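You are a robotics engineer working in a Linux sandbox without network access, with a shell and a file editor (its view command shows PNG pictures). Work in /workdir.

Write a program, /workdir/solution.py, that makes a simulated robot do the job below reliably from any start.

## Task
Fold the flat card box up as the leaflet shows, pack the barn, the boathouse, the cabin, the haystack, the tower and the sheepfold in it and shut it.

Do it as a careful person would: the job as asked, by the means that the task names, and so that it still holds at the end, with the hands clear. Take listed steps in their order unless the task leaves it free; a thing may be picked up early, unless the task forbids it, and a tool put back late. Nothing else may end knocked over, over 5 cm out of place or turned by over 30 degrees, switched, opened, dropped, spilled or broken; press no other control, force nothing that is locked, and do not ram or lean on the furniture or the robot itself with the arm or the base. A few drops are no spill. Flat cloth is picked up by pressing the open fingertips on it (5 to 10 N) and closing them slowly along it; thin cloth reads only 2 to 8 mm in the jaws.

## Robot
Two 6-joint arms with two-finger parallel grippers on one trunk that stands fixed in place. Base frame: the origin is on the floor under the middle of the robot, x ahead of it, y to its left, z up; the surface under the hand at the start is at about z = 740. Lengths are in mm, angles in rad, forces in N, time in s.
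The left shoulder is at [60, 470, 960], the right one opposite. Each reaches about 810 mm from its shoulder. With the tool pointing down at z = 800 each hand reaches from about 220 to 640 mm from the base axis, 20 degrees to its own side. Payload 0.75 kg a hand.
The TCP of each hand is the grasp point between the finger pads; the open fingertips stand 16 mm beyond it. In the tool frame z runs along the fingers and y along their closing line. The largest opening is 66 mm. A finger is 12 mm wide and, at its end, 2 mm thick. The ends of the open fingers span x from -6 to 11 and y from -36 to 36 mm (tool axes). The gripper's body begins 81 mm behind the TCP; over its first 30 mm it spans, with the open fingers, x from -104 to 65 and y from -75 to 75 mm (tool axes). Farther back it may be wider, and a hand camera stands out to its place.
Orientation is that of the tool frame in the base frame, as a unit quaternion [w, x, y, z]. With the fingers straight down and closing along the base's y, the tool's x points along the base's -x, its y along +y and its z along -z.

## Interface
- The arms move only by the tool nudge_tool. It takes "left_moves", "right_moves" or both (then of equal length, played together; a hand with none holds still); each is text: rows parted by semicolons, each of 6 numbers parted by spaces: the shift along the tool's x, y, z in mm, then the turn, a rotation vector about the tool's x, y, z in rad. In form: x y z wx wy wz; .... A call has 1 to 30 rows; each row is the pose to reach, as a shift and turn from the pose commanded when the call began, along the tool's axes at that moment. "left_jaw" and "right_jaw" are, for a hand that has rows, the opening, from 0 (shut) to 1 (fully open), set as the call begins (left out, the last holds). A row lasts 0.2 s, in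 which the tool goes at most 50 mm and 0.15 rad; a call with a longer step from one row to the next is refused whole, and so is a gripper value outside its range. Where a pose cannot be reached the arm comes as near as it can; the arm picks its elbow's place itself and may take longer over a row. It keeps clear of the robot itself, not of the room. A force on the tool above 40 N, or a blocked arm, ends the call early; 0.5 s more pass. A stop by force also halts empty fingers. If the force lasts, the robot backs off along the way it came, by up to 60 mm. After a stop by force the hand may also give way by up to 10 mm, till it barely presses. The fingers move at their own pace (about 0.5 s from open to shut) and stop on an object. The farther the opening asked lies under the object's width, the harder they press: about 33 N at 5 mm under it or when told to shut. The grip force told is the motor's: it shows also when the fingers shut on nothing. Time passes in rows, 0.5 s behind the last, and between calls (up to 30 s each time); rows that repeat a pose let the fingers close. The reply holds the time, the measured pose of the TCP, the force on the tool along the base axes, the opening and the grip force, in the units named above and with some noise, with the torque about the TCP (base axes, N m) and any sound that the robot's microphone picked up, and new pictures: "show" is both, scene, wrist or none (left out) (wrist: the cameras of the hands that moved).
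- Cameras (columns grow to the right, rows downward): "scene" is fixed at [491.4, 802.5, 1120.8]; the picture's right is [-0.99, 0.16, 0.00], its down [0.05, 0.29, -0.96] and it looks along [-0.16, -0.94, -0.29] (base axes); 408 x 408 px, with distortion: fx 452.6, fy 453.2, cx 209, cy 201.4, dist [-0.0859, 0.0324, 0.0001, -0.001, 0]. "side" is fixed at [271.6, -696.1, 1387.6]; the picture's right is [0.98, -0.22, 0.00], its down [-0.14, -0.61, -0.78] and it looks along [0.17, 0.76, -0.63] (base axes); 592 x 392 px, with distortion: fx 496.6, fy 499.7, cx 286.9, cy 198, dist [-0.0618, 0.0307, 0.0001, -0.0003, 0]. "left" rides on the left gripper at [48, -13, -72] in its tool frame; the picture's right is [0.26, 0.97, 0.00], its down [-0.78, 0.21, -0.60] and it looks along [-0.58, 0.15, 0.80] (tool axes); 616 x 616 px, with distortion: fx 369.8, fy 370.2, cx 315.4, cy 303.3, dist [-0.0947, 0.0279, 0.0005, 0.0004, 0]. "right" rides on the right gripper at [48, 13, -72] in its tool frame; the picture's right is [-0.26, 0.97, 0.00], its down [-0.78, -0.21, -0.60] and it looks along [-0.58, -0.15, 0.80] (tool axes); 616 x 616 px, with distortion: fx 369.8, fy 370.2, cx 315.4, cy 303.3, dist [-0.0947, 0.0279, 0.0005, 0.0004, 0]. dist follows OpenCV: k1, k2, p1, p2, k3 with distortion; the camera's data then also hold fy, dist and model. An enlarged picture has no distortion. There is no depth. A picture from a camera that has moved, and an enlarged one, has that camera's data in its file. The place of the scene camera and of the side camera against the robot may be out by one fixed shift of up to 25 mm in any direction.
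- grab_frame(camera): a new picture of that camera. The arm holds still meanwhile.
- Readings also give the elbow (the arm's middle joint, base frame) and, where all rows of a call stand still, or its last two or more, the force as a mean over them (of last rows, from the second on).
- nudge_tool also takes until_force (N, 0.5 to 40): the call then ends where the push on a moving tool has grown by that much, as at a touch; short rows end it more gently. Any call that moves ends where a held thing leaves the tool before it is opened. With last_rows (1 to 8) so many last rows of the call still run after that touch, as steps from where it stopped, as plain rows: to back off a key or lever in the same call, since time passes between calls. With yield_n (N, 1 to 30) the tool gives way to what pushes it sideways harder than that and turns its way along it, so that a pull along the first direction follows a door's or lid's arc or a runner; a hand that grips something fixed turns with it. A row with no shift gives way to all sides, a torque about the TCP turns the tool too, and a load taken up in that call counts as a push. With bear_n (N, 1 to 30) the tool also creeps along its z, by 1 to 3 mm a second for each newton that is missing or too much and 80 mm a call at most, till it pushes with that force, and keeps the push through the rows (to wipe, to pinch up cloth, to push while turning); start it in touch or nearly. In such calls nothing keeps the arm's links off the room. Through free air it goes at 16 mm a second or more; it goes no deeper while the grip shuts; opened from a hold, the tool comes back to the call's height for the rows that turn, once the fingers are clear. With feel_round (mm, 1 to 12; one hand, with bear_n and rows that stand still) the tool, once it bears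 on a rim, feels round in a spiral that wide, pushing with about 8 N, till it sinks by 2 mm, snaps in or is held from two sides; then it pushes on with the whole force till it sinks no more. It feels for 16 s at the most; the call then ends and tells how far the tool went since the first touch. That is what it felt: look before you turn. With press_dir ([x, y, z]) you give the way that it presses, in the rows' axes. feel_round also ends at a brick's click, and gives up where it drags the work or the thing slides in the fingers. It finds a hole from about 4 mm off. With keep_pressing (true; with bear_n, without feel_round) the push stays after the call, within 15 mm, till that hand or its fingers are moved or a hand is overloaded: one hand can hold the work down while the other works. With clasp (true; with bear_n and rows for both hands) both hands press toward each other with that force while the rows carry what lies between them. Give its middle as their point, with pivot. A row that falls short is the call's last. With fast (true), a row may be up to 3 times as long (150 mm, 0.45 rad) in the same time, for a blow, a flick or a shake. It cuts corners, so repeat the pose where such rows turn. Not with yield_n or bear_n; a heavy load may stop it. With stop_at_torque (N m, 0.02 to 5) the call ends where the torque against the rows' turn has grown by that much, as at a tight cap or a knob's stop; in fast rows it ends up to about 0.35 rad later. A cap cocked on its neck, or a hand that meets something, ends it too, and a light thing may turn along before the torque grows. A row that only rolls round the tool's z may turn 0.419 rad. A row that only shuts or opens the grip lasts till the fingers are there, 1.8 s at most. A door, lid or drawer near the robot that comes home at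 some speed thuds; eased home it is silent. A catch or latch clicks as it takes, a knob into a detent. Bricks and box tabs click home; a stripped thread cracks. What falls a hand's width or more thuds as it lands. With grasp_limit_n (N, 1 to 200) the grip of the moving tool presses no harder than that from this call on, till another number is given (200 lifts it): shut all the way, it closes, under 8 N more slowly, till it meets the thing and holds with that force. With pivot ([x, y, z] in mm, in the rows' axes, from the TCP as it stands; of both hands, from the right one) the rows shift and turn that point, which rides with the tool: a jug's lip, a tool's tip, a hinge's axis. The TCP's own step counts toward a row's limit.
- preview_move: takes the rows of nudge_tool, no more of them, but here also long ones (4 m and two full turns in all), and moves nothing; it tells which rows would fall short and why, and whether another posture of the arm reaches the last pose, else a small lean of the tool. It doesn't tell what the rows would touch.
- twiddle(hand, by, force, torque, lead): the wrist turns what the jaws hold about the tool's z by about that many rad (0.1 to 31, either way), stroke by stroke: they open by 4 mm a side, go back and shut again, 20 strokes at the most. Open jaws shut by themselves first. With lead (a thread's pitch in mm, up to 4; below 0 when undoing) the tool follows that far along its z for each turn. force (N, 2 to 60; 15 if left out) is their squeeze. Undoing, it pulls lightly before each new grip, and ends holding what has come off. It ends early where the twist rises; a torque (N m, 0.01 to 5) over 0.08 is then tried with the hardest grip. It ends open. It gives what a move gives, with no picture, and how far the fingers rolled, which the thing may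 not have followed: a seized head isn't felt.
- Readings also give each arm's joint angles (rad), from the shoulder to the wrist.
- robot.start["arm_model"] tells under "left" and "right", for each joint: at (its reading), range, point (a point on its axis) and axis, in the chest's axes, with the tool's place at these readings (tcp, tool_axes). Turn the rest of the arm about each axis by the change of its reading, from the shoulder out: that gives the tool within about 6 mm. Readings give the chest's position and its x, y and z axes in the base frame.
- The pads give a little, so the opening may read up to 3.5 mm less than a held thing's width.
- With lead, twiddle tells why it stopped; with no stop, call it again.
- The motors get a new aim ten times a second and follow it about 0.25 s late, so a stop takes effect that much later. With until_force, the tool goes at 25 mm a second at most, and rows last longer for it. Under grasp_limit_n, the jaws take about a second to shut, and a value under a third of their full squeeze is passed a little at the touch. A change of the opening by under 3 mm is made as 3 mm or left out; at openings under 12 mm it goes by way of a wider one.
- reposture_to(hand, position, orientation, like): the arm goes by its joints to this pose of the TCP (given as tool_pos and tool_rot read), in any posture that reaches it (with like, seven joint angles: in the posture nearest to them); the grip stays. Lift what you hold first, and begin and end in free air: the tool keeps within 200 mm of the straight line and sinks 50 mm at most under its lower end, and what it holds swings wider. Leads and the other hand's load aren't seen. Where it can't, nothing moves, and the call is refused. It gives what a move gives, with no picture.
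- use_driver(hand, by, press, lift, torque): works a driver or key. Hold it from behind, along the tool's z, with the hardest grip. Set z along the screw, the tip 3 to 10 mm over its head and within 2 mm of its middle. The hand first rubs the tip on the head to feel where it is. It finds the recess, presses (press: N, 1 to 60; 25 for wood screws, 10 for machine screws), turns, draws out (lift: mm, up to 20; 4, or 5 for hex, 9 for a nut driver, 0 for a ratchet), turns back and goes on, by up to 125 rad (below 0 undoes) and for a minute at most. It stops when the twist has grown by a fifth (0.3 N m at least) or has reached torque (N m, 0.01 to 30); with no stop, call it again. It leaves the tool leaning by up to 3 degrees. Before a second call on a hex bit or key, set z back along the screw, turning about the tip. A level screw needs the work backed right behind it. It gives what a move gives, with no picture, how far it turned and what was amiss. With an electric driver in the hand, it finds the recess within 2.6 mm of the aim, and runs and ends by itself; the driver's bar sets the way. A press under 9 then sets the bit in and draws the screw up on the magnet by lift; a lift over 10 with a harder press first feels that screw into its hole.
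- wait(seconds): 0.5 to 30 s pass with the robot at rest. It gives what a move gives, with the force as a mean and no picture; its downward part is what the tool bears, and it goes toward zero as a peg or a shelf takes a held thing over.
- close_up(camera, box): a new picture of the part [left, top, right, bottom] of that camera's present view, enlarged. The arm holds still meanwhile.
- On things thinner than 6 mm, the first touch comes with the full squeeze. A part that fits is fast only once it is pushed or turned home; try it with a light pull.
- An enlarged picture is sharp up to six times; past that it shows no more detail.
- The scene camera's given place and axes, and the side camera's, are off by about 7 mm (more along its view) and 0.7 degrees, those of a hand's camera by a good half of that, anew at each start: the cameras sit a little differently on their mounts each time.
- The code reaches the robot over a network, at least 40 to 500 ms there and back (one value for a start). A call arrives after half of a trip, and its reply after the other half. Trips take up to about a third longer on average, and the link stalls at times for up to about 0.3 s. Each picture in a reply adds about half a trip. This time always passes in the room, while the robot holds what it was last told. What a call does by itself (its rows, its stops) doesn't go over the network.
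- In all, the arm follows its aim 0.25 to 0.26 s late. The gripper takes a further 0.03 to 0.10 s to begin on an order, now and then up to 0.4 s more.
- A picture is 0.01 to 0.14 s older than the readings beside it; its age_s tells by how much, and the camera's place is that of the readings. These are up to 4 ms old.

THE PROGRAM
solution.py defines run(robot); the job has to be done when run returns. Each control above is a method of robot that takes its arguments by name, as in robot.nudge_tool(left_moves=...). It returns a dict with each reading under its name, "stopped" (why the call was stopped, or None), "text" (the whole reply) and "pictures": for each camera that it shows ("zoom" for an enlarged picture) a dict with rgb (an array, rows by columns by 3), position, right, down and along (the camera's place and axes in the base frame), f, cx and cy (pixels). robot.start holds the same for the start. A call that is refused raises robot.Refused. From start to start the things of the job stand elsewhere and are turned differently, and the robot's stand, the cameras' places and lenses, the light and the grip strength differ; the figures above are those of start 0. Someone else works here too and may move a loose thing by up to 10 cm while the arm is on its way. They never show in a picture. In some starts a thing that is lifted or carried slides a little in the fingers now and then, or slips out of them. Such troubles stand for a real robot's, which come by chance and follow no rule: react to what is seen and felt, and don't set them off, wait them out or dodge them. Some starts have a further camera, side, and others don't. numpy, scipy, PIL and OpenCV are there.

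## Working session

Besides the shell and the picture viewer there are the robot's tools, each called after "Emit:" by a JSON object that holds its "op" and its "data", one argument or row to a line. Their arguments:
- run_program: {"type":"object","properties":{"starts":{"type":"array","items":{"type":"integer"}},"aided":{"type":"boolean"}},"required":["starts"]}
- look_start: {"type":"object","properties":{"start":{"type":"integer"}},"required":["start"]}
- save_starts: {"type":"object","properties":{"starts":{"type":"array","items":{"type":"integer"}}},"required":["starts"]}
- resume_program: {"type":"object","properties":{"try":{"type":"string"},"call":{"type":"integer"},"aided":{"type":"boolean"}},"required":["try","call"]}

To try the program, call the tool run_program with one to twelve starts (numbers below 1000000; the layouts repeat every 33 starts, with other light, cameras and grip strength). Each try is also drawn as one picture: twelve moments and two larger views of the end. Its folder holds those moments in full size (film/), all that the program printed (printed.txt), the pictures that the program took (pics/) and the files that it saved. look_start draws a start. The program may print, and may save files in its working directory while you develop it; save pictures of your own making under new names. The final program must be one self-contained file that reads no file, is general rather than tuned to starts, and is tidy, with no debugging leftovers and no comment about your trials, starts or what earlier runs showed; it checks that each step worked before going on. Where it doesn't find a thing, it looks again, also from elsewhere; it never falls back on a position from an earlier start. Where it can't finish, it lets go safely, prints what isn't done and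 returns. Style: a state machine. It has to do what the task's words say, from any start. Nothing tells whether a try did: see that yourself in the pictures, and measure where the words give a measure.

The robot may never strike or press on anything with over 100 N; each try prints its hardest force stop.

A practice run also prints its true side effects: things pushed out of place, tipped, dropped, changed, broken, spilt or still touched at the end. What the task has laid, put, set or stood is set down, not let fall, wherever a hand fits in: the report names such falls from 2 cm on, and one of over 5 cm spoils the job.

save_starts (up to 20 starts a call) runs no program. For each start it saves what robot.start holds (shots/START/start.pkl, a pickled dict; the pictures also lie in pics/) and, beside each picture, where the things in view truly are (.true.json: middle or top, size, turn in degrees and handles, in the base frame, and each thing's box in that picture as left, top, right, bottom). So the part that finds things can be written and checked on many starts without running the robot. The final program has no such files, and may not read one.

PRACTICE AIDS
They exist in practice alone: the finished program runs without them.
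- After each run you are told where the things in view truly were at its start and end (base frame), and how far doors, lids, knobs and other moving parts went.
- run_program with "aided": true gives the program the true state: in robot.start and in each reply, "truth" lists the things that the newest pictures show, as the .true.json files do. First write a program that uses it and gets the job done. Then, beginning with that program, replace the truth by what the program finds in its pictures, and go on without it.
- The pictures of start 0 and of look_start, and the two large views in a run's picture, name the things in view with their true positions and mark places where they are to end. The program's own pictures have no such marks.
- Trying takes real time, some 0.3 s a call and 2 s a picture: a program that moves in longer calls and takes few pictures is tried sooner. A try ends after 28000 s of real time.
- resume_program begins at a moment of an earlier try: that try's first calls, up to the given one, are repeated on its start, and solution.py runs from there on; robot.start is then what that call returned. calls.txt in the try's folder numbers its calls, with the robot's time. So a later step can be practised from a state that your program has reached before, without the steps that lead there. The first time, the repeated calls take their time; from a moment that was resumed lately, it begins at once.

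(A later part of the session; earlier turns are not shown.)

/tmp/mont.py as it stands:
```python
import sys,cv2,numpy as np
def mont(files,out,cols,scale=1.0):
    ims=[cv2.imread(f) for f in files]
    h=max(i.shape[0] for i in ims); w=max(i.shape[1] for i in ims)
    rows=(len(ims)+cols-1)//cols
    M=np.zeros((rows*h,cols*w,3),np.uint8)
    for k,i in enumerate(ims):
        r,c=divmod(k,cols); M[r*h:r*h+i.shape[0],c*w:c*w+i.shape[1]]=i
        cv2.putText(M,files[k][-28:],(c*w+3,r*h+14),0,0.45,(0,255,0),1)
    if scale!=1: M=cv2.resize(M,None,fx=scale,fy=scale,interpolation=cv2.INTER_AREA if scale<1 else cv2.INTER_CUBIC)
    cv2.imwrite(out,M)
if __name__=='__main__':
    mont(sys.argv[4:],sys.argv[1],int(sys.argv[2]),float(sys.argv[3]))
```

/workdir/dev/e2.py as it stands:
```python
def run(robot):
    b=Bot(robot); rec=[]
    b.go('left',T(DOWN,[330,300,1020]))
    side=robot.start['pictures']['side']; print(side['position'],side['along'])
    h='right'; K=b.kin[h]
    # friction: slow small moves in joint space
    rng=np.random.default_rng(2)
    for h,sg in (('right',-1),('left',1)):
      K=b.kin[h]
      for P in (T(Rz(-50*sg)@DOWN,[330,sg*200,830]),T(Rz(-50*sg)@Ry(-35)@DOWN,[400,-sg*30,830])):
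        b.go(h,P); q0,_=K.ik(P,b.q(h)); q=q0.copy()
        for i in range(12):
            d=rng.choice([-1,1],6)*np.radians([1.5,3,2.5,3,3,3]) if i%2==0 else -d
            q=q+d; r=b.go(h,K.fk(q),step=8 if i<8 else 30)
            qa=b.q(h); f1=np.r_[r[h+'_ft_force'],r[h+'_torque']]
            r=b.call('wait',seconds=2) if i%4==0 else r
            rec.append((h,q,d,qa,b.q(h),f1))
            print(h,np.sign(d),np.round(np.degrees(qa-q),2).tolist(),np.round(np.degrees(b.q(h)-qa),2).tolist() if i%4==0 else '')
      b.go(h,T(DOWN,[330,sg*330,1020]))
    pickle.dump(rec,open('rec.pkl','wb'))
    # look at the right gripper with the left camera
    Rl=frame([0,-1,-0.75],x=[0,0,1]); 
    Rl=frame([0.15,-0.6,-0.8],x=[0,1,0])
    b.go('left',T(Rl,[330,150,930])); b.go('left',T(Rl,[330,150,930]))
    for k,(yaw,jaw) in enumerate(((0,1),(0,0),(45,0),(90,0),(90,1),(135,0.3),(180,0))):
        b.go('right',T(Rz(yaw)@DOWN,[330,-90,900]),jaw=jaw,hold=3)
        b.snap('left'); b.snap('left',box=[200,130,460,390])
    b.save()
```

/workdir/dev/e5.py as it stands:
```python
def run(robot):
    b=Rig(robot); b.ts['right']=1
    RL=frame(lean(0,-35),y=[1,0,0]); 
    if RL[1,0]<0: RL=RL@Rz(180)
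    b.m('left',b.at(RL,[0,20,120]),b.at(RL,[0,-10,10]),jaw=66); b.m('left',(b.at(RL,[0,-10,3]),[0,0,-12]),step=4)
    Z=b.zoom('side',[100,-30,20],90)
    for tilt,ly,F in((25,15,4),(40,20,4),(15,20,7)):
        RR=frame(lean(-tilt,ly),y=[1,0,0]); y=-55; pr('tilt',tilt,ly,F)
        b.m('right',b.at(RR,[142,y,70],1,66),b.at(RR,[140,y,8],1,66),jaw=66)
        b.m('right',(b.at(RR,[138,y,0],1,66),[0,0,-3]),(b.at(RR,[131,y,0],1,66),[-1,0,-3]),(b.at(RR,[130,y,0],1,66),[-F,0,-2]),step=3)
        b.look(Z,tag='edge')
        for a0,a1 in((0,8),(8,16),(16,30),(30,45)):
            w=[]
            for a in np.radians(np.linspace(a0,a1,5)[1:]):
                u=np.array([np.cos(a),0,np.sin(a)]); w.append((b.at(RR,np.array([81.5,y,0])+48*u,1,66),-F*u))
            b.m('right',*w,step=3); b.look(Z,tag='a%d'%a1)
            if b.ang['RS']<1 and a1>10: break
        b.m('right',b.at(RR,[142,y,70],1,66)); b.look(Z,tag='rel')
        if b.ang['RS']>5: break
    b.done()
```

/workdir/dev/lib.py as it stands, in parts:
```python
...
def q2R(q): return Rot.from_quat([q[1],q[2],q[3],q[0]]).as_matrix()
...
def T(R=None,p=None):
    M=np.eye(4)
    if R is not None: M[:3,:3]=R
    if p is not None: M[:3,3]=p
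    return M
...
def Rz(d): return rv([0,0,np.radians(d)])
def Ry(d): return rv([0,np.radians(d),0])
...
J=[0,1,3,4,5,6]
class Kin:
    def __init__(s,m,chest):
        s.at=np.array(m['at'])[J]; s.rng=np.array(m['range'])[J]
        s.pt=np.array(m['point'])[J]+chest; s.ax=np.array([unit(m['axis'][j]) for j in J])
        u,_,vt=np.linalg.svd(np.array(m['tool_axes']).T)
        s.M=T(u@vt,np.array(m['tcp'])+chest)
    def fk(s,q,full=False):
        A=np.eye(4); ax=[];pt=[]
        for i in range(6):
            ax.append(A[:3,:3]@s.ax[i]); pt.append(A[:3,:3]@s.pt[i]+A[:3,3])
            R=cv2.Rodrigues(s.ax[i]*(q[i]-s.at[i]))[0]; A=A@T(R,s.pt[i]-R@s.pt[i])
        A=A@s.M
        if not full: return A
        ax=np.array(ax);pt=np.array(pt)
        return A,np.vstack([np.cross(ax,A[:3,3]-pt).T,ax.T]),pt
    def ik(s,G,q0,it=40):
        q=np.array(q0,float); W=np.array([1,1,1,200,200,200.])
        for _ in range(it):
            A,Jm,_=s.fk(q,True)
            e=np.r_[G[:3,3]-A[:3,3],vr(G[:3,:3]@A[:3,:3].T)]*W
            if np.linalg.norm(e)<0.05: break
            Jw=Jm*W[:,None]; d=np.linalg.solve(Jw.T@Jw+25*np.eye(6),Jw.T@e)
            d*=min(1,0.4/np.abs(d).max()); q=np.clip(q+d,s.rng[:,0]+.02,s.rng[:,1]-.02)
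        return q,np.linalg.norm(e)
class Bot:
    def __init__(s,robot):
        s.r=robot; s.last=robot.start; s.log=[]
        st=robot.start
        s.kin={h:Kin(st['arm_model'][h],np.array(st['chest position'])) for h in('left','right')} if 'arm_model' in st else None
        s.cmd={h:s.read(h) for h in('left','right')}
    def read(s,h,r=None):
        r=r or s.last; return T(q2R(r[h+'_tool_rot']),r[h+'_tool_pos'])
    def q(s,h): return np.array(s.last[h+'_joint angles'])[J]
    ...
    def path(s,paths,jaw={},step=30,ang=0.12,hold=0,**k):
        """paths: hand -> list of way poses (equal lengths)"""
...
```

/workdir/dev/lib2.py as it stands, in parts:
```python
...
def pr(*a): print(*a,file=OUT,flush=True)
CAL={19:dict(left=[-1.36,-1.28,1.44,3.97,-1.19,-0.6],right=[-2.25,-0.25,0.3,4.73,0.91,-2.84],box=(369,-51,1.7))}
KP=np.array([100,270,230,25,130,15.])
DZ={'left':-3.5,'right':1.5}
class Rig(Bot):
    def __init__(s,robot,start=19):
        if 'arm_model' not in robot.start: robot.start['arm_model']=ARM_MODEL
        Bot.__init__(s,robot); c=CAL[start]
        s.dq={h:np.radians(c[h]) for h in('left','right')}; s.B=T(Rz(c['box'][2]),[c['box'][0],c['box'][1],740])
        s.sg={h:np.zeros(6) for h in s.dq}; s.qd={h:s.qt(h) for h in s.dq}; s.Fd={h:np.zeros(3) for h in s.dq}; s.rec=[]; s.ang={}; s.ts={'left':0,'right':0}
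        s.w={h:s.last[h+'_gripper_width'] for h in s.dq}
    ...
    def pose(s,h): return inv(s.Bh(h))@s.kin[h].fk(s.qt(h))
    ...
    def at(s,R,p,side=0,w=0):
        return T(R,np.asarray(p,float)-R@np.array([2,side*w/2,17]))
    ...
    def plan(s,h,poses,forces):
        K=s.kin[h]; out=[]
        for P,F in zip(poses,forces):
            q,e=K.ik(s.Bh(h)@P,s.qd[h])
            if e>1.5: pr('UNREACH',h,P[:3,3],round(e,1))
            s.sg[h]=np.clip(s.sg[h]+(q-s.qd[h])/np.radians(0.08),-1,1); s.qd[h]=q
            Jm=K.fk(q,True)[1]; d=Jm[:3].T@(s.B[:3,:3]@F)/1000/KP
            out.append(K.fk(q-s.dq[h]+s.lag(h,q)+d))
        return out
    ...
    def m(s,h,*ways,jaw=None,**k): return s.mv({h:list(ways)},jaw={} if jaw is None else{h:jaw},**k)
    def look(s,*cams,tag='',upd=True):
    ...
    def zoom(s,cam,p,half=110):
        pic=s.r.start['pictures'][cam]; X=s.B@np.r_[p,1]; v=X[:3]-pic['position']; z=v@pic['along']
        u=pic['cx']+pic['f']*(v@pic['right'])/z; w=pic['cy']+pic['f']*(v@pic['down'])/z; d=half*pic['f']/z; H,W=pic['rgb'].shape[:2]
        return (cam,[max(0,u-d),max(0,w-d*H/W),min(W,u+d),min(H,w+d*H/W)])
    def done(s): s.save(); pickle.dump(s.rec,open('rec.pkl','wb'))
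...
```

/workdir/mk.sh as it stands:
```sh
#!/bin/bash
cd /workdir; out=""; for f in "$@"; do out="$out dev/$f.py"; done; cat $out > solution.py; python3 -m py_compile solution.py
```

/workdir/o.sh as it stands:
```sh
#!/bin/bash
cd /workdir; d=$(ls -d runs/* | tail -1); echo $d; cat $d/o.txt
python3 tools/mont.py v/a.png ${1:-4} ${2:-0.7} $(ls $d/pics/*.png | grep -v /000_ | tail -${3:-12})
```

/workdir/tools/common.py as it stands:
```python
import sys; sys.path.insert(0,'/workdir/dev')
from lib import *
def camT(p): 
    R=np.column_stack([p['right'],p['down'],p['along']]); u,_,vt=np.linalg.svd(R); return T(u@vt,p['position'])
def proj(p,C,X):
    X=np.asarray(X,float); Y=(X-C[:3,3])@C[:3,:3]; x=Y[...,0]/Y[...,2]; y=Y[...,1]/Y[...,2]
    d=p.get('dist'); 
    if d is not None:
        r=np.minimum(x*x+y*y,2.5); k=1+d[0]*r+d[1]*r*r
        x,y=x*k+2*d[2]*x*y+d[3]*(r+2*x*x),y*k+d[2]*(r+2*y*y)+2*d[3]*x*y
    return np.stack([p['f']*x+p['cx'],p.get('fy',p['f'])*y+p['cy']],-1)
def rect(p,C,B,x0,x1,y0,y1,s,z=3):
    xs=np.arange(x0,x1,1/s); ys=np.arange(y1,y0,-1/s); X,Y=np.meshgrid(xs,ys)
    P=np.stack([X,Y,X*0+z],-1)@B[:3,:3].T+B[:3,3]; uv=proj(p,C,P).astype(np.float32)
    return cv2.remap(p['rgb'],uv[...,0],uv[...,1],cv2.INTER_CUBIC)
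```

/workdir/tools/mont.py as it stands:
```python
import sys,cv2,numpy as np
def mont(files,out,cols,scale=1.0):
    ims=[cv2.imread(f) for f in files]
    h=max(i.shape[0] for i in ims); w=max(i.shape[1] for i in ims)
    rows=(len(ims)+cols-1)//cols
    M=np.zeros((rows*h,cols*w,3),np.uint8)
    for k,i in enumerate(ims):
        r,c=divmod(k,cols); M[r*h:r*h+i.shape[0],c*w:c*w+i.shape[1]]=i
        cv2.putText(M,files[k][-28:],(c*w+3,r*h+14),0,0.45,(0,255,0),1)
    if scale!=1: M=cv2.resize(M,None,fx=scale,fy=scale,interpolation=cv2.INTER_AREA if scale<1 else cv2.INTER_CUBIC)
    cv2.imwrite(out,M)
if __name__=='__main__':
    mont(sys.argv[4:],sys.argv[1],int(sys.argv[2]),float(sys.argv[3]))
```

```bash
cd /workdir
python3 - <<'E'
s=open('dev/lib.py').read()
a=s.index("class Kin:");b=s.index("class Bot:")
s=s[:a]+'''class Unreachable(Exception): pass
def _rz(a): c,s=np.cos(a),np.sin(a); return np.array([[c,-s,0],[s,c,0],[0,0,1.]])
def _ry(a): c,s=np.cos(a),np.sin(a); return np.array([[c,0,s],[0,1.,0],[-s,0,c]])
class Kin:
    def __init__(s,m,chest=0):
        s.m=np.sign(m['axis'][0][2]); s.rng=np.array(m['range'])[J]; s.base=np.array([60,-470*s.m,960.])
        s.L1=np.hypot(60,300); s.a0=np.arctan2(60,300); s.L2=300; s.L3=199.8
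    def fk(s,q,full=False):
        R1=_rz(s.m*q[0]); el=s.base+s.L1*(R1@_ry(q[1]+s.a0))[:,2]; R3=R1@_ry(q[1]+q[2]); w=el+s.L2*R3[:,2]
        R4=R3@_rz(s.m*q[3]); R=R4@_ry(q[4])@_rz(s.m*q[5]); A=T(R,w+s.L3*R[:,2])
        if not full: return A
        ax=np.array([[0,0,s.m],R1[:,1],R1[:,1],s.m*R3[:,2],R4[:,1],s.m*R[:,2]]); pt=np.array([s.base,s.base,el,w,w,w])
        return A,np.vstack([np.cross(ax,A[:3,3]-pt).T,ax.T]),pt
    def ik(s,G,q0=None):
        v=G[:3,3]-s.L3*G[:3,2]-s.base; d=np.linalg.norm(v); e=max(0,d-603); d=min(d,603)
        b=np.arccos(np.clip((d*d-s.L1**2-s.L2**2)/(2*s.L1*s.L2),-1,1))
        q2=np.arctan2(np.hypot(v[0],v[1]),v[2])-np.arctan2(s.L2*np.sin(b),s.L1+s.L2*np.cos(b))-s.a0; q3=b+s.a0; az=np.arctan2(v[1],v[0])
        W=(_rz(az)@_ry(q2+q3)).T@G[:3,:3]
        q=np.array([s.m*az,q2,q3,s.m*np.arctan2(W[1,2],W[0,2]),np.arccos(np.clip(W[2,2],-1,1)),s.m*np.arctan2(W[2,1],-W[2,0])])
        e+=200*np.abs(q-np.clip(q,s.rng[:,0]+.02,s.rng[:,1]-.02)).sum()
        return q,e
'''+s[b:]
open('dev/lib.py','w').write(s)
s=open('dev/lib2.py').read()
s=s.replace("if e>1.5: pr('UNREACH',h,P[:3,3],round(e,1))","if e>0.5: s.done(); raise Unreachable('%s %s %.1f %s'%(h,P[:3,3],e,np.degrees(q)))")
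s=s.replace("        if 'arm_model' not in robot.start: robot.start['arm_model']=ARM_MODEL\n","")
open('dev/lib2.py','w').write(s)
s=open('dev/e5.py').read()
s=s.replace("    Z=b.zoom(","    b.m('left',(b.at(RL,[-70,-50,3]),[0,0,-12]),step=8); b.look('side',tag='drag'); b.m('left',(b.pose('left'),[0,0,-10]))\n    Z=b.zoom(")
s=s.replace("((25,15,4),(40,20,4),(15,20,7))","((25,0,4),(40,10,4),(15,0,7))")
open('dev/e5.py','w').write(s)
E
sed -i 's/cat $d\/o.txt/head -${4:-45} $d\/o.txt | cut -c1-220/' o.sh
python3 - <<'E'
import sys; sys.path.insert(0,'/workdir/tools')
from common import *
L=pickle.load(open('runs/007_start19/log.pkl','rb')); st=pickle.load(open('shots/19/start.pkl','rb'))
np.set_printoptions(precision=2)
for h in('left','right'):
    K=Kin(st['arm_model'][h]); e=[]
    for l in L:
        A=T(q2R(l['last'][h+'_tool_rot']),l['last'][h+'_tool_pos']); e.append(np.degrees(K.ik(A)[0]-np.array(l['last'][h+'_joint angles'])[J]))
    print(np.mean(e,0),np.std(e,0))
E
./mk.sh lib model lib2 e5
```

```text
[ 0.   -0.11  0.13  0.   -0.05  0.08] [0.03 0.05 0.07 0.06 0.08 0.07]
[-0.01 -0.09  0.11  0.02 -0.05  0.03] [0.04 0.05 0.07 0.07 0.06 0.07]
```

Emit:
{"op": "run_program", "data": {
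  "starts": [19],
  "aided": true
}}

```text
start 19: the program ran to its end; ended at 53 s after 32 calls; force stops 0; side effects: post box is still touched; picture: runs/013_start19/film.png
truly, at the start (base frame, mm): flat card box middle [369.0, -51.0, 741.0], turned 2.0 degrees; barn middle [539.0, -30.0, 752.0], turned 32.0 degrees; flat card box inside top [369.0, -49.0, 743.0], turned 2.0 degrees; boathouse middle [575.0, 189.0, 752.0], turned -65.0 degrees; cabin middle [493.0, -312.0, 751.0], turned 58.0 degrees; haystack middle [578.0, 82.0, 752.0], turned -3.0 degrees; tower middle [577.0, -117.0, 751.0], turned 35.0 degrees; sheepfold middle [568.0, 28.0, 748.0], turned -149.0 degrees; flat card box wall top middle [373.0, -180.0, 741.0], turned to -0.0 degrees (shut 90.0, open 0.0); flat card box front wall middle [372.0, -152.0, 741.0], turned to -0.0 degrees (shut 90.0, open 0.0); flat card box inner wall middle [373.0, -208.0, 741.0], turned to 0.0 degrees (shut 90.0, open 0.0); flat card box right front ear middle [478.0, -150.0, 741.0], turned to -0.0 degrees (shut 90.0, open 0.0); flat card box left front ear middle [266.0, -156.0, 741.0], turned to -0.0 degrees (shut 90.0, open 0.0); flat card box lid middle [363.0, 146.0, 741.0], turned to 0.0 degrees (shut 90.0, open 0.0); flat card box left lid wing middle [267.0, 147.0, 741.0], turned to 0.0 degrees (shut 90.0, open 0.0); flat card box back wall middle [366.0, 50.0, 741.0], turned to -0.0 degrees (shut 90.0, open 0.0)
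truly, at the end (base frame, mm): flat card box middle [280.0, -77.0, 741.0], turned -8.0 degrees; barn middle [539.0, -30.0, 752.0], turned 32.0 degrees; flat card box inside top [280.0, -75.0, 743.0], turned -8.0 degrees; boathouse middle [575.0, 189.0, 752.0], turned -65.0 degrees; cabin middle [493.0, -312.0, 751.0], turned 58.0 degrees; haystack middle [578.0, 82.0, 752.0], turned -3.0 degrees; tower middle [577.0, -117.0, 751.0], turned 35.0 degrees; sheepfold middle [568.0, 28.0, 748.0], turned -149.0 degrees; flat card box right side middle [385.0, -93.0, 741.0], turned to -0.0 degrees (shut 90.0, open 0.0); flat card box right front ear middle [370.0, -194.0, 742.0], turned to 0.0 degrees (shut 90.0, open 0.0); flat card box front wall middle [265.0, -177.0, 742.0], turned to 0.0 degrees (shut 90.0, open 0.0); flat card box back wall middle [295.0, 23.0, 741.0], turned to -0.0 degrees (shut 90.0, open 0.0); flat card box wall top middle [261.0, -205.0, 742.0], turned to 0.0 degrees (shut 90.0, open 0.0); flat card box right back ear middle [400.0, 7.0, 742.0], turned to 0.0 degrees (shut 90.0, open 0.0); flat card box left side middle [175.0, -61.0, 742.0], turned to 0.0 degrees (shut 90.0, open 0.0); flat card box inner wall middle [257.0, -232.0, 742.0], turned to 0.0 degrees (shut 90.0, open 0.0)
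truly, parts that move: flat card box wall top turns from 90 (shut) to 0 (open) degrees: -0 at the start, -0 to -0 on the way, 0 at the end; flat card box front wall turns from 90 (shut) to 0 (open) degrees: -0 at the start, -0 to -0 on the way, 0 at the end; flat card box inner wall turns from 90 (shut) to 0 (open) degrees: 0 at the start, 0 to 0 on the way, 0 at the end; flat card box right front ear turns from 90 (shut) to 0 (open) degrees: -0 at the start, -0 to -0 on the way, 0 at the end; flat card box left front ear turns from 90 (shut) to 0 (open) degrees: -0 at the start, -0 to -0 on the way, 0 at the end; flat card box lid turns from 90 (shut) to 0 (open) degrees: 0 at the start, 0 to 0 on the way, 0 at the end; flat card box left lid wing turns from 90 (shut) to 0 (open) degrees: 0 at the start, 0 to 0 on the way, 0 at the end; flat card box back wall turns from 90 (shut) to 0 (open) degrees: -0 at the start, -0 to -0 on the way, -0 at the end
```

```bash
cd /workdir; ./o.sh 6 0.5 18
```

```text
runs/013_start19
drag  | box [323.7 -85.7] -0.4 z 741.0 t 0 | L [ -8.2 -10.4   5.2] [ 2.1  9.9 19. ] R [ 56.2 -47.6 224.3] [-0.3 -0.5 -0.5]
tilt 25 0 4
edge  | box [322.1 -83.9] -0.7 z 741.0 t 0 | L [ -7.  -10.1   5.5] [-0.9 -0.9  2.4] R [130.6 -54.1   1. ] [8.8 2.5 0.6]
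a8  | box [316.3 -83.9] -2.0 z 741.0 t 0 | L [ -1.1 -10.    5.6] [ 0.6 -0.7  0.1] R [128.2 -46.    4. ] [ 4.9  4.2 -2. ]
a16  | box [316.3 -83.9] -2.0 z 741.0 t 0 | L [-1.1 -9.6  5.6] [ 0.1 -1.3  0.3] R [117.3 -50.2   8.4] [ 3.8  3.1 -2.6]
rel  | box [316.3 -83.8] -2.0 z 741.0 t 0 | L [-1.1 -9.7  5.6] [-0.6 -1.1  1.2] R [141.6 -55.5  69.7] [-1.7 -0.1 -2.2]
tilt 40 10 4
edge  | box [316.3 -83.8] -2.0 z 741.0 t 0 | L [-1.  -9.4  5.5] [-0.3 -0.6  0.4] R [130.8 -52.7   2.6] [7.9 1.8 1.5]
a8  | box [311.  -85.6] -4.2 z 741.0 t 0 | L [ 4.1 -7.4  5.7] [0.  0.2 1.7] R [129.  -43.8   4.6] [ 5.6  3.7 -2.2]
a16  | box [310.9 -85.5] -4.5 z 741.0 t 0 | L [ 4.4 -7.3  5.6] [ 0.3 -0.3  0.7] R [119.4 -50.4  10. ] [ 6.1  3.8 -2.5]
rel  | box [310.9 -85.5] -4.5 z 741.0 t 0 | L [ 4.5 -7.2  5.6] [ 0.1 -0.5  1. ] R [141.2 -54.   68.9] [-1.2 -0.3 -2.2]
tilt 15 0 7
edge  | box [301.6 -81.6] -4.7 z 741.0 t 0 | L [ 14.1 -10.3   5.7] [-1.   0.6  2.8] R [130.8 -49.5   0.5] [ 6.1  1.7 -1.1]
a8  | box [286.8 -77.9] -6.9 z 741.0 t 0 | L [ 29.6 -11.6   5.7] [-0.6  0.1  0. ] R [130.5 -45.5   2.3] [ 4.3  3.4 -1.9]
a16  | box [279.8 -77. ] -8.4 z 742.0 t 0 | L [ 37.1 -10.5   5.7] [-0.4 -0.9  0.9] R [118.6 -46.4   7.4] [ 2.4  2.8 -2.6]
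rel  | box [279.8 -77. ] -8.4 z 741.0 t 0 | L [ 37.2 -10.5   5.7] [-1.1 -0.5  0.1] R [141.  -55.7  69.4] [ 0.   0.2 -2.6]
```

```bash
cd /workdir; cat > /tmp/kp.py <<'E'
import sys; sys.path.insert(0,'/workdir/tools')
from common import *
import matplotlib; matplotlib.use('Agg'); import matplotlib.pyplot as plt
st=pickle.load(open('shots/19/start.pkl','rb')); D=[]
for r in('009','010','011','013'):
    for cmd,qd,l in pickle.load(open(f'runs/{r}_start19/rec.pkl','rb')):
        if l.get('stopped'): continue
        for h in cmd:
            K=Kin(st['arm_model'][h]); q=K.ik(T(q2R(l[h+'_tool_rot']),l[h+'_tool_pos']))[0]; qc=K.ik(cmd[h])[0]; Jm=K.fk(q,True)[1]
            D.append(np.r_[np.degrees(qc-q),-(Jm[:3].T@np.array(l[h+'_ft_force'])/1000+Jm[3:].T@np.array(l[h+'_torque']))])
D=np.array(D); f,a=plt.subplots(1,6,figsize=(18,3.3))
for j in range(6): a[j].plot(D[:,j],D[:,6+j],'.',ms=3); a[j].grid()
plt.tight_layout(); plt.savefig('v/a.png',dpi=80)
E
python3 /tmp/kp.py
```

```text
Traceback (most recent call last):
  File "/tmp/kp.py", line 3, in <module>
    import matplotlib; matplotlib.use('Agg'); import matplotlib.pyplot as plt
    ^^^^^^^^^^^^^^^^^
ModuleNotFoundError: No module named 'matplotlib'
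```

View /workdir/v/a.png

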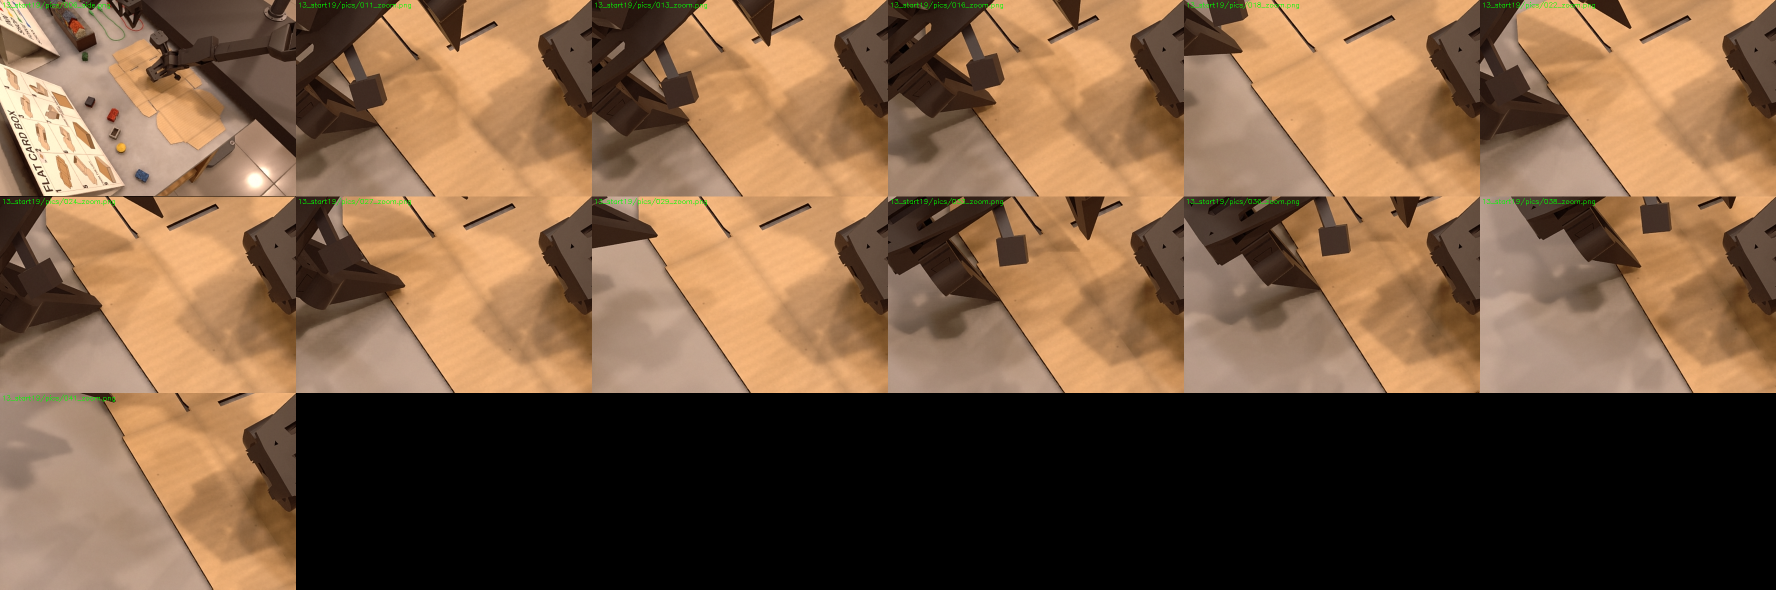

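```bash
cd /workdir; cat >> tools/common.py <<'E'
def plots(series,out='/workdir/v/a.png',W=280,H=240):
    ims=[]
    for x,y in series:
        x=np.asarray(x);y=np.asarray(y); im=np.full((H,W,3),255,np.uint8); x0,x1,y0,y1=min(x.min(),0),max(x.max(),0),min(y.min(),0),max(y.max(),0)
        u=lambda a:int(15+(a-x0)/(x1-x0+1e-9)*(W-30)); v=lambda a:int(H-20-(a-y0)/(y1-y0+1e-9)*(H-40))
        cv2.line(im,(u(0),0),(u(0),H),(200,200,200)); cv2.line(im,(0,v(0)),(W,v(0)),(200,200,200))
        for a,b in zip(x,y): cv2.circle(im,(u(a),v(b)),1,(200,0,0),-1)
        cv2.putText(im,'x %.2f..%.2f y %.2f..%.2f'%(x0,x1,y0,y1),(3,12),0,0.42,(0,0,0)); cv2.rectangle(im,(0,0),(W,H),0); ims.append(im)
    cv2.imwrite(out,np.hstack(ims))
E
sed -i '/matplotlib/d;/^for j in range(6): a/d;/^plt/d' /tmp/kp.py; sed -i 's/^D=np.array(D).*/D=np.array(D); plots([(D[:,j],D[:,6+j]) for j in range(6)])/' /tmp/kp.py; python3 /tmp/kp.py
```

```text
(no output)
```

View /workdir/v/a.png

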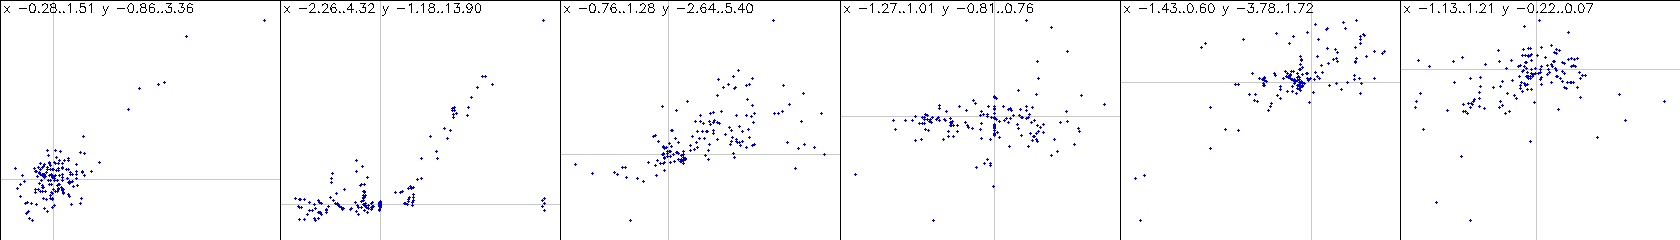

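```bash
cd /workdir; sed -i 's/KP=np.array(\[100,270,230,25,130,15.\])/KP=np.array([127,260,230,40,130,15.])/' dev/lib2.py
python3 - <<'E'
s=open('dev/e5.py').read()
s=s.replace("b.m('left',(b.pose('left'),[0,0,-10]))","b.m('left',b.at(RL,[0,-10,25])); b.m('left',b.at(RL,[0,-30,12]),(b.at(RL,[0,-30,4]),[0,0,-14]),step=4)")
open('dev/e5.py','w').write(s)
E
./mk.sh lib model lib2 e5
```

```text
(no output)
```

Emit:
{"op": "run_program", "data": {
  "starts": [19],
  "aided": true
}}

```text
start 19: the program ran to its end; ended at 56 s after 33 calls; force stops 0; side effects: post box is still touched; picture: runs/014_start19/film.png
truly, at the start (base frame, mm): flat card box middle [369.0, -51.0, 741.0], turned 2.0 degrees; barn middle [539.0, -30.0, 752.0], turned 32.0 degrees; flat card box inside top [369.0, -49.0, 743.0], turned 2.0 degrees; boathouse middle [575.0, 189.0, 752.0], turned -65.0 degrees; cabin middle [493.0, -312.0, 751.0], turned 58.0 degrees; haystack middle [578.0, 82.0, 752.0], turned -3.0 degrees; tower middle [577.0, -117.0, 751.0], turned 35.0 degrees; sheepfold middle [568.0, 28.0, 748.0], turned -149.0 degrees; flat card box wall top middle [373.0, -180.0, 741.0], turned to -0.0 degrees (shut 90.0, open 0.0); flat card box front wall middle [372.0, -152.0, 741.0], turned to -0.0 degrees (shut 90.0, open 0.0); flat card box inner wall middle [373.0, -208.0, 741.0], turned to 0.0 degrees (shut 90.0, open 0.0); flat card box right front ear middle [478.0, -150.0, 741.0], turned to -0.0 degrees (shut 90.0, open 0.0); flat card box left front ear middle [266.0, -156.0, 741.0], turned to -0.0 degrees (shut 90.0, open 0.0); flat card box lid middle [363.0, 146.0, 741.0], turned to 0.0 degrees (shut 90.0, open 0.0); flat card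 box left lid wing middle [267.0, 147.0, 741.0], turned to 0.0 degrees (shut 90.0, open 0.0); flat card box back wall middle [366.0, 50.0, 741.0], turned to -0.0 degrees (shut 90.0, open 0.0)
truly, at the end (base frame, mm): flat card box middle [318.0, -89.0, 741.0], turned -1.0 degrees; barn middle [539.0, -30.0, 752.0], turned 32.0 degrees; flat card box inside top [318.0, -87.0, 743.0], turned -1.0 degrees; boathouse middle [575.0, 189.0, 752.0], turned -65.0 degrees; cabin middle [493.0, -312.0, 751.0], turned 58.0 degrees; haystack middle [578.0, 82.0, 752.0], turned -3.0 degrees; tower middle [577.0, -117.0, 751.0], turned 35.0 degrees; sheepfold middle [568.0, 28.0, 748.0], turned -149.0 degrees; flat card box front wall middle [317.0, -190.0, 742.0], turned to 0.0 degrees (shut 90.0, open 0.0); flat card box right front ear middle [423.0, -193.0, 742.0], turned to 0.0 degrees (shut 90.0, open 0.0); flat card box right side middle [425.0, -91.0, 741.0], turned to -0.0 degrees (shut 90.0, open 0.0); flat card box wall top middle [316.0, -218.0, 742.0], turned to -0.0 degrees (shut 90.0, open 0.0); flat card box left side middle [212.0, -87.0, 742.0], turned to 0.0 degrees (shut 90.0, open 0.0); flat card box back wall middle [320.0, 12.0, 741.0], turned to 0.0 degrees (shut 90.0, open 0.0); flat card box left front ear middle [211.0, -190.0, 742.0], turned to 0.0 degrees (shut 90.0, open 0.0); flat card box inner wall middle [316.0, -246.0, 742.0], turned to -0.0 degrees (shut 90.0, open 0.0)
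truly, parts that move: flat card box wall top turns from 90 (shut) to 0 (open) degrees: -0 at the start, -0 to -0 on the way, -0 at the end; flat card box front wall turns from 90 (shut) to 0 (open) degrees: -0 at the start, -0 to -0 on the way, 0 at the end; flat card box inner wall turns from 90 (shut) to 0 (open) degrees: 0 at the start, 0 to 0 on the way, -0 at the end; flat card box right front ear turns from 90 (shut) to 0 (open) degrees: -0 at the start, -0 to -0 on the way, 0 at the end; flat card box left front ear turns from 90 (shut) to 0 (open) degrees: -0 at the start, -0 to -0 on the way, 0 at the end; flat card box lid turns from 90 (shut) to 0 (open) degrees: 0 at the start, 0 to 0 on the way, 0 at the end; flat card box left lid wing turns from 90 (shut) to 0 (open) degrees: 0 at the start, 0 to 0 on the way, 0 at the end; flat card box back wall turns from 90 (shut) to 0 (open) degrees: -0 at the start, -0 to -0 on the way, 0 at the end
```

```bash
cd /workdir; ./o.sh 6 0.5 18
```

```text
runs/014_start19
drag  | box [324.1 -87.4] -0.1 z 741.0 t 0 | L [-9.  -9.8  5.1] [ 1.4 10.2 19.2] R [ 55.6 -46.3 224.3] [-0.3 -0.5 -0.5]
tilt 25 0 4
edge  | box [321.2 -87.5] -0.4 z 741.0 t 0 | L [  4.1 -29.3   5.1] [-0.5  5.3 22. ] R [132.4 -52.8   1.2] [6.  2.  0.6]
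a8  | box [320.4 -87.9] -0.6 z 741.0 t 0 | L [  4.5 -29.2   5.2] [ 0.   3.  20.1] R [123.1 -50.4   4.3] [ 4.2  4.1 -3. ]
a16  | box [320.4 -87.9] -0.6 z 741.0 t 0 | L [  4.5 -29.2   5.1] [-0.1  3.5 20.5] R [119.5 -51.7   9.3] [ 5.4  4.4 -1.9]
rel  | box [320.4 -87.9] -0.6 z 741.0 t 0 | L [  4.5 -29.2   5.1] [-1.1  3.8 20.9] R [141.9 -55.1  68.3] [-0.1  0.  -1. ]
tilt 40 10 4
edge  | box [320.4 -88.1] -0.6 z 741.0 t 0 | L [  4.6 -29.2   5. ] [-1.6  3.5 21. ] R [131.  -52.7   2.4] [9.3 4.  2.3]
a8  | box [320.4 -88.1] -0.6 z 741.0 t 0 | L [  4.6 -29.2   5. ] [-0.3  3.9 20.3] R [123.4 -50.9   5.7] [ 4.9  3.1 -2.1]
a16  | box [320.4 -88.1] -0.6 z 741.0 t 0 | L [  4.6 -29.3   5. ] [-0.5  3.8 21.1] R [121.5 -51.7   8.7] [ 4.9  3.8 -3.3]
rel  | box [320.4 -88.1] -0.6 z 741.0 t 0 | L [  4.5 -29.3   5. ] [-1.3  3.  20. ] R [141.2 -55.5  65.8] [-4.5 -2.5 -0.2]
tilt 15 0 7
edge  | box [320.3 -88.4] -0.4 z 741.0 t 0 | L [  4.5 -29.2   5. ] [-1.5  6.1 21.9] R [129.6 -54.7   0.4] [11.6  3.4  0.4]
a8 RS=1 | box [318.3 -88.9] -1.0 z 741.0 t 0 | L [  5.3 -28.9   5.1] [-0.1  0.5 17.8] R [119.5 -47.1   4.5] [ 4.4  2.9 -1.8]
a16  | box [318.3 -88.9] -1.0 z 741.0 t 0 | L [  5.4 -28.9   5.1] [-1.7  3.3 19.3] R [114.  -50.2   6.8] [ 4.4  3.3 -2.5]
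rel  | box [318.3 -89. ] -0.9 z 741.0 t 0 | L [  5.5 -28.9   5. ] [-2.4  2.5 19. ] R [141.6 -55.8  68.1] [-0.5 -0.1 -2.3]
```

```bash
cd /workdir && ls . dev tools runs v && cat mk.sh o.sh
```

```text
.:
__pycache__
dev
mk.sh
o.sh
pics
runs
shots
solution.py
start0
tools
v

dev:
e1.py
e2.py
e3.py
e4.py
e5.py
lib.py
lib2.py
model.py

runs:
002_start1
004_start0
005_start0
006_start12
007_start19
008_start19
009_start19
010_start19
011_start19
012_start19
013_start19
014_start19

tools:
common.py
flatfit.py
mont.py

v:
a.png
#!/bin/bash
cd /workdir; out=""; for f in "$@"; do out="$out dev/$f.py"; done; cat $out > solution.py; python3 -m py_compile solution.py
#!/bin/bash
cd /workdir; d=$(ls -d runs/* | tail -1); echo $d; head -${4:-45} $d/o.txt | cut -c1-220
python3 tools/mont.py v/a.png ${1:-4} ${2:-0.7} $(ls $d/pics/*.png | grep -v /000_ | tail -${3:-12})
```

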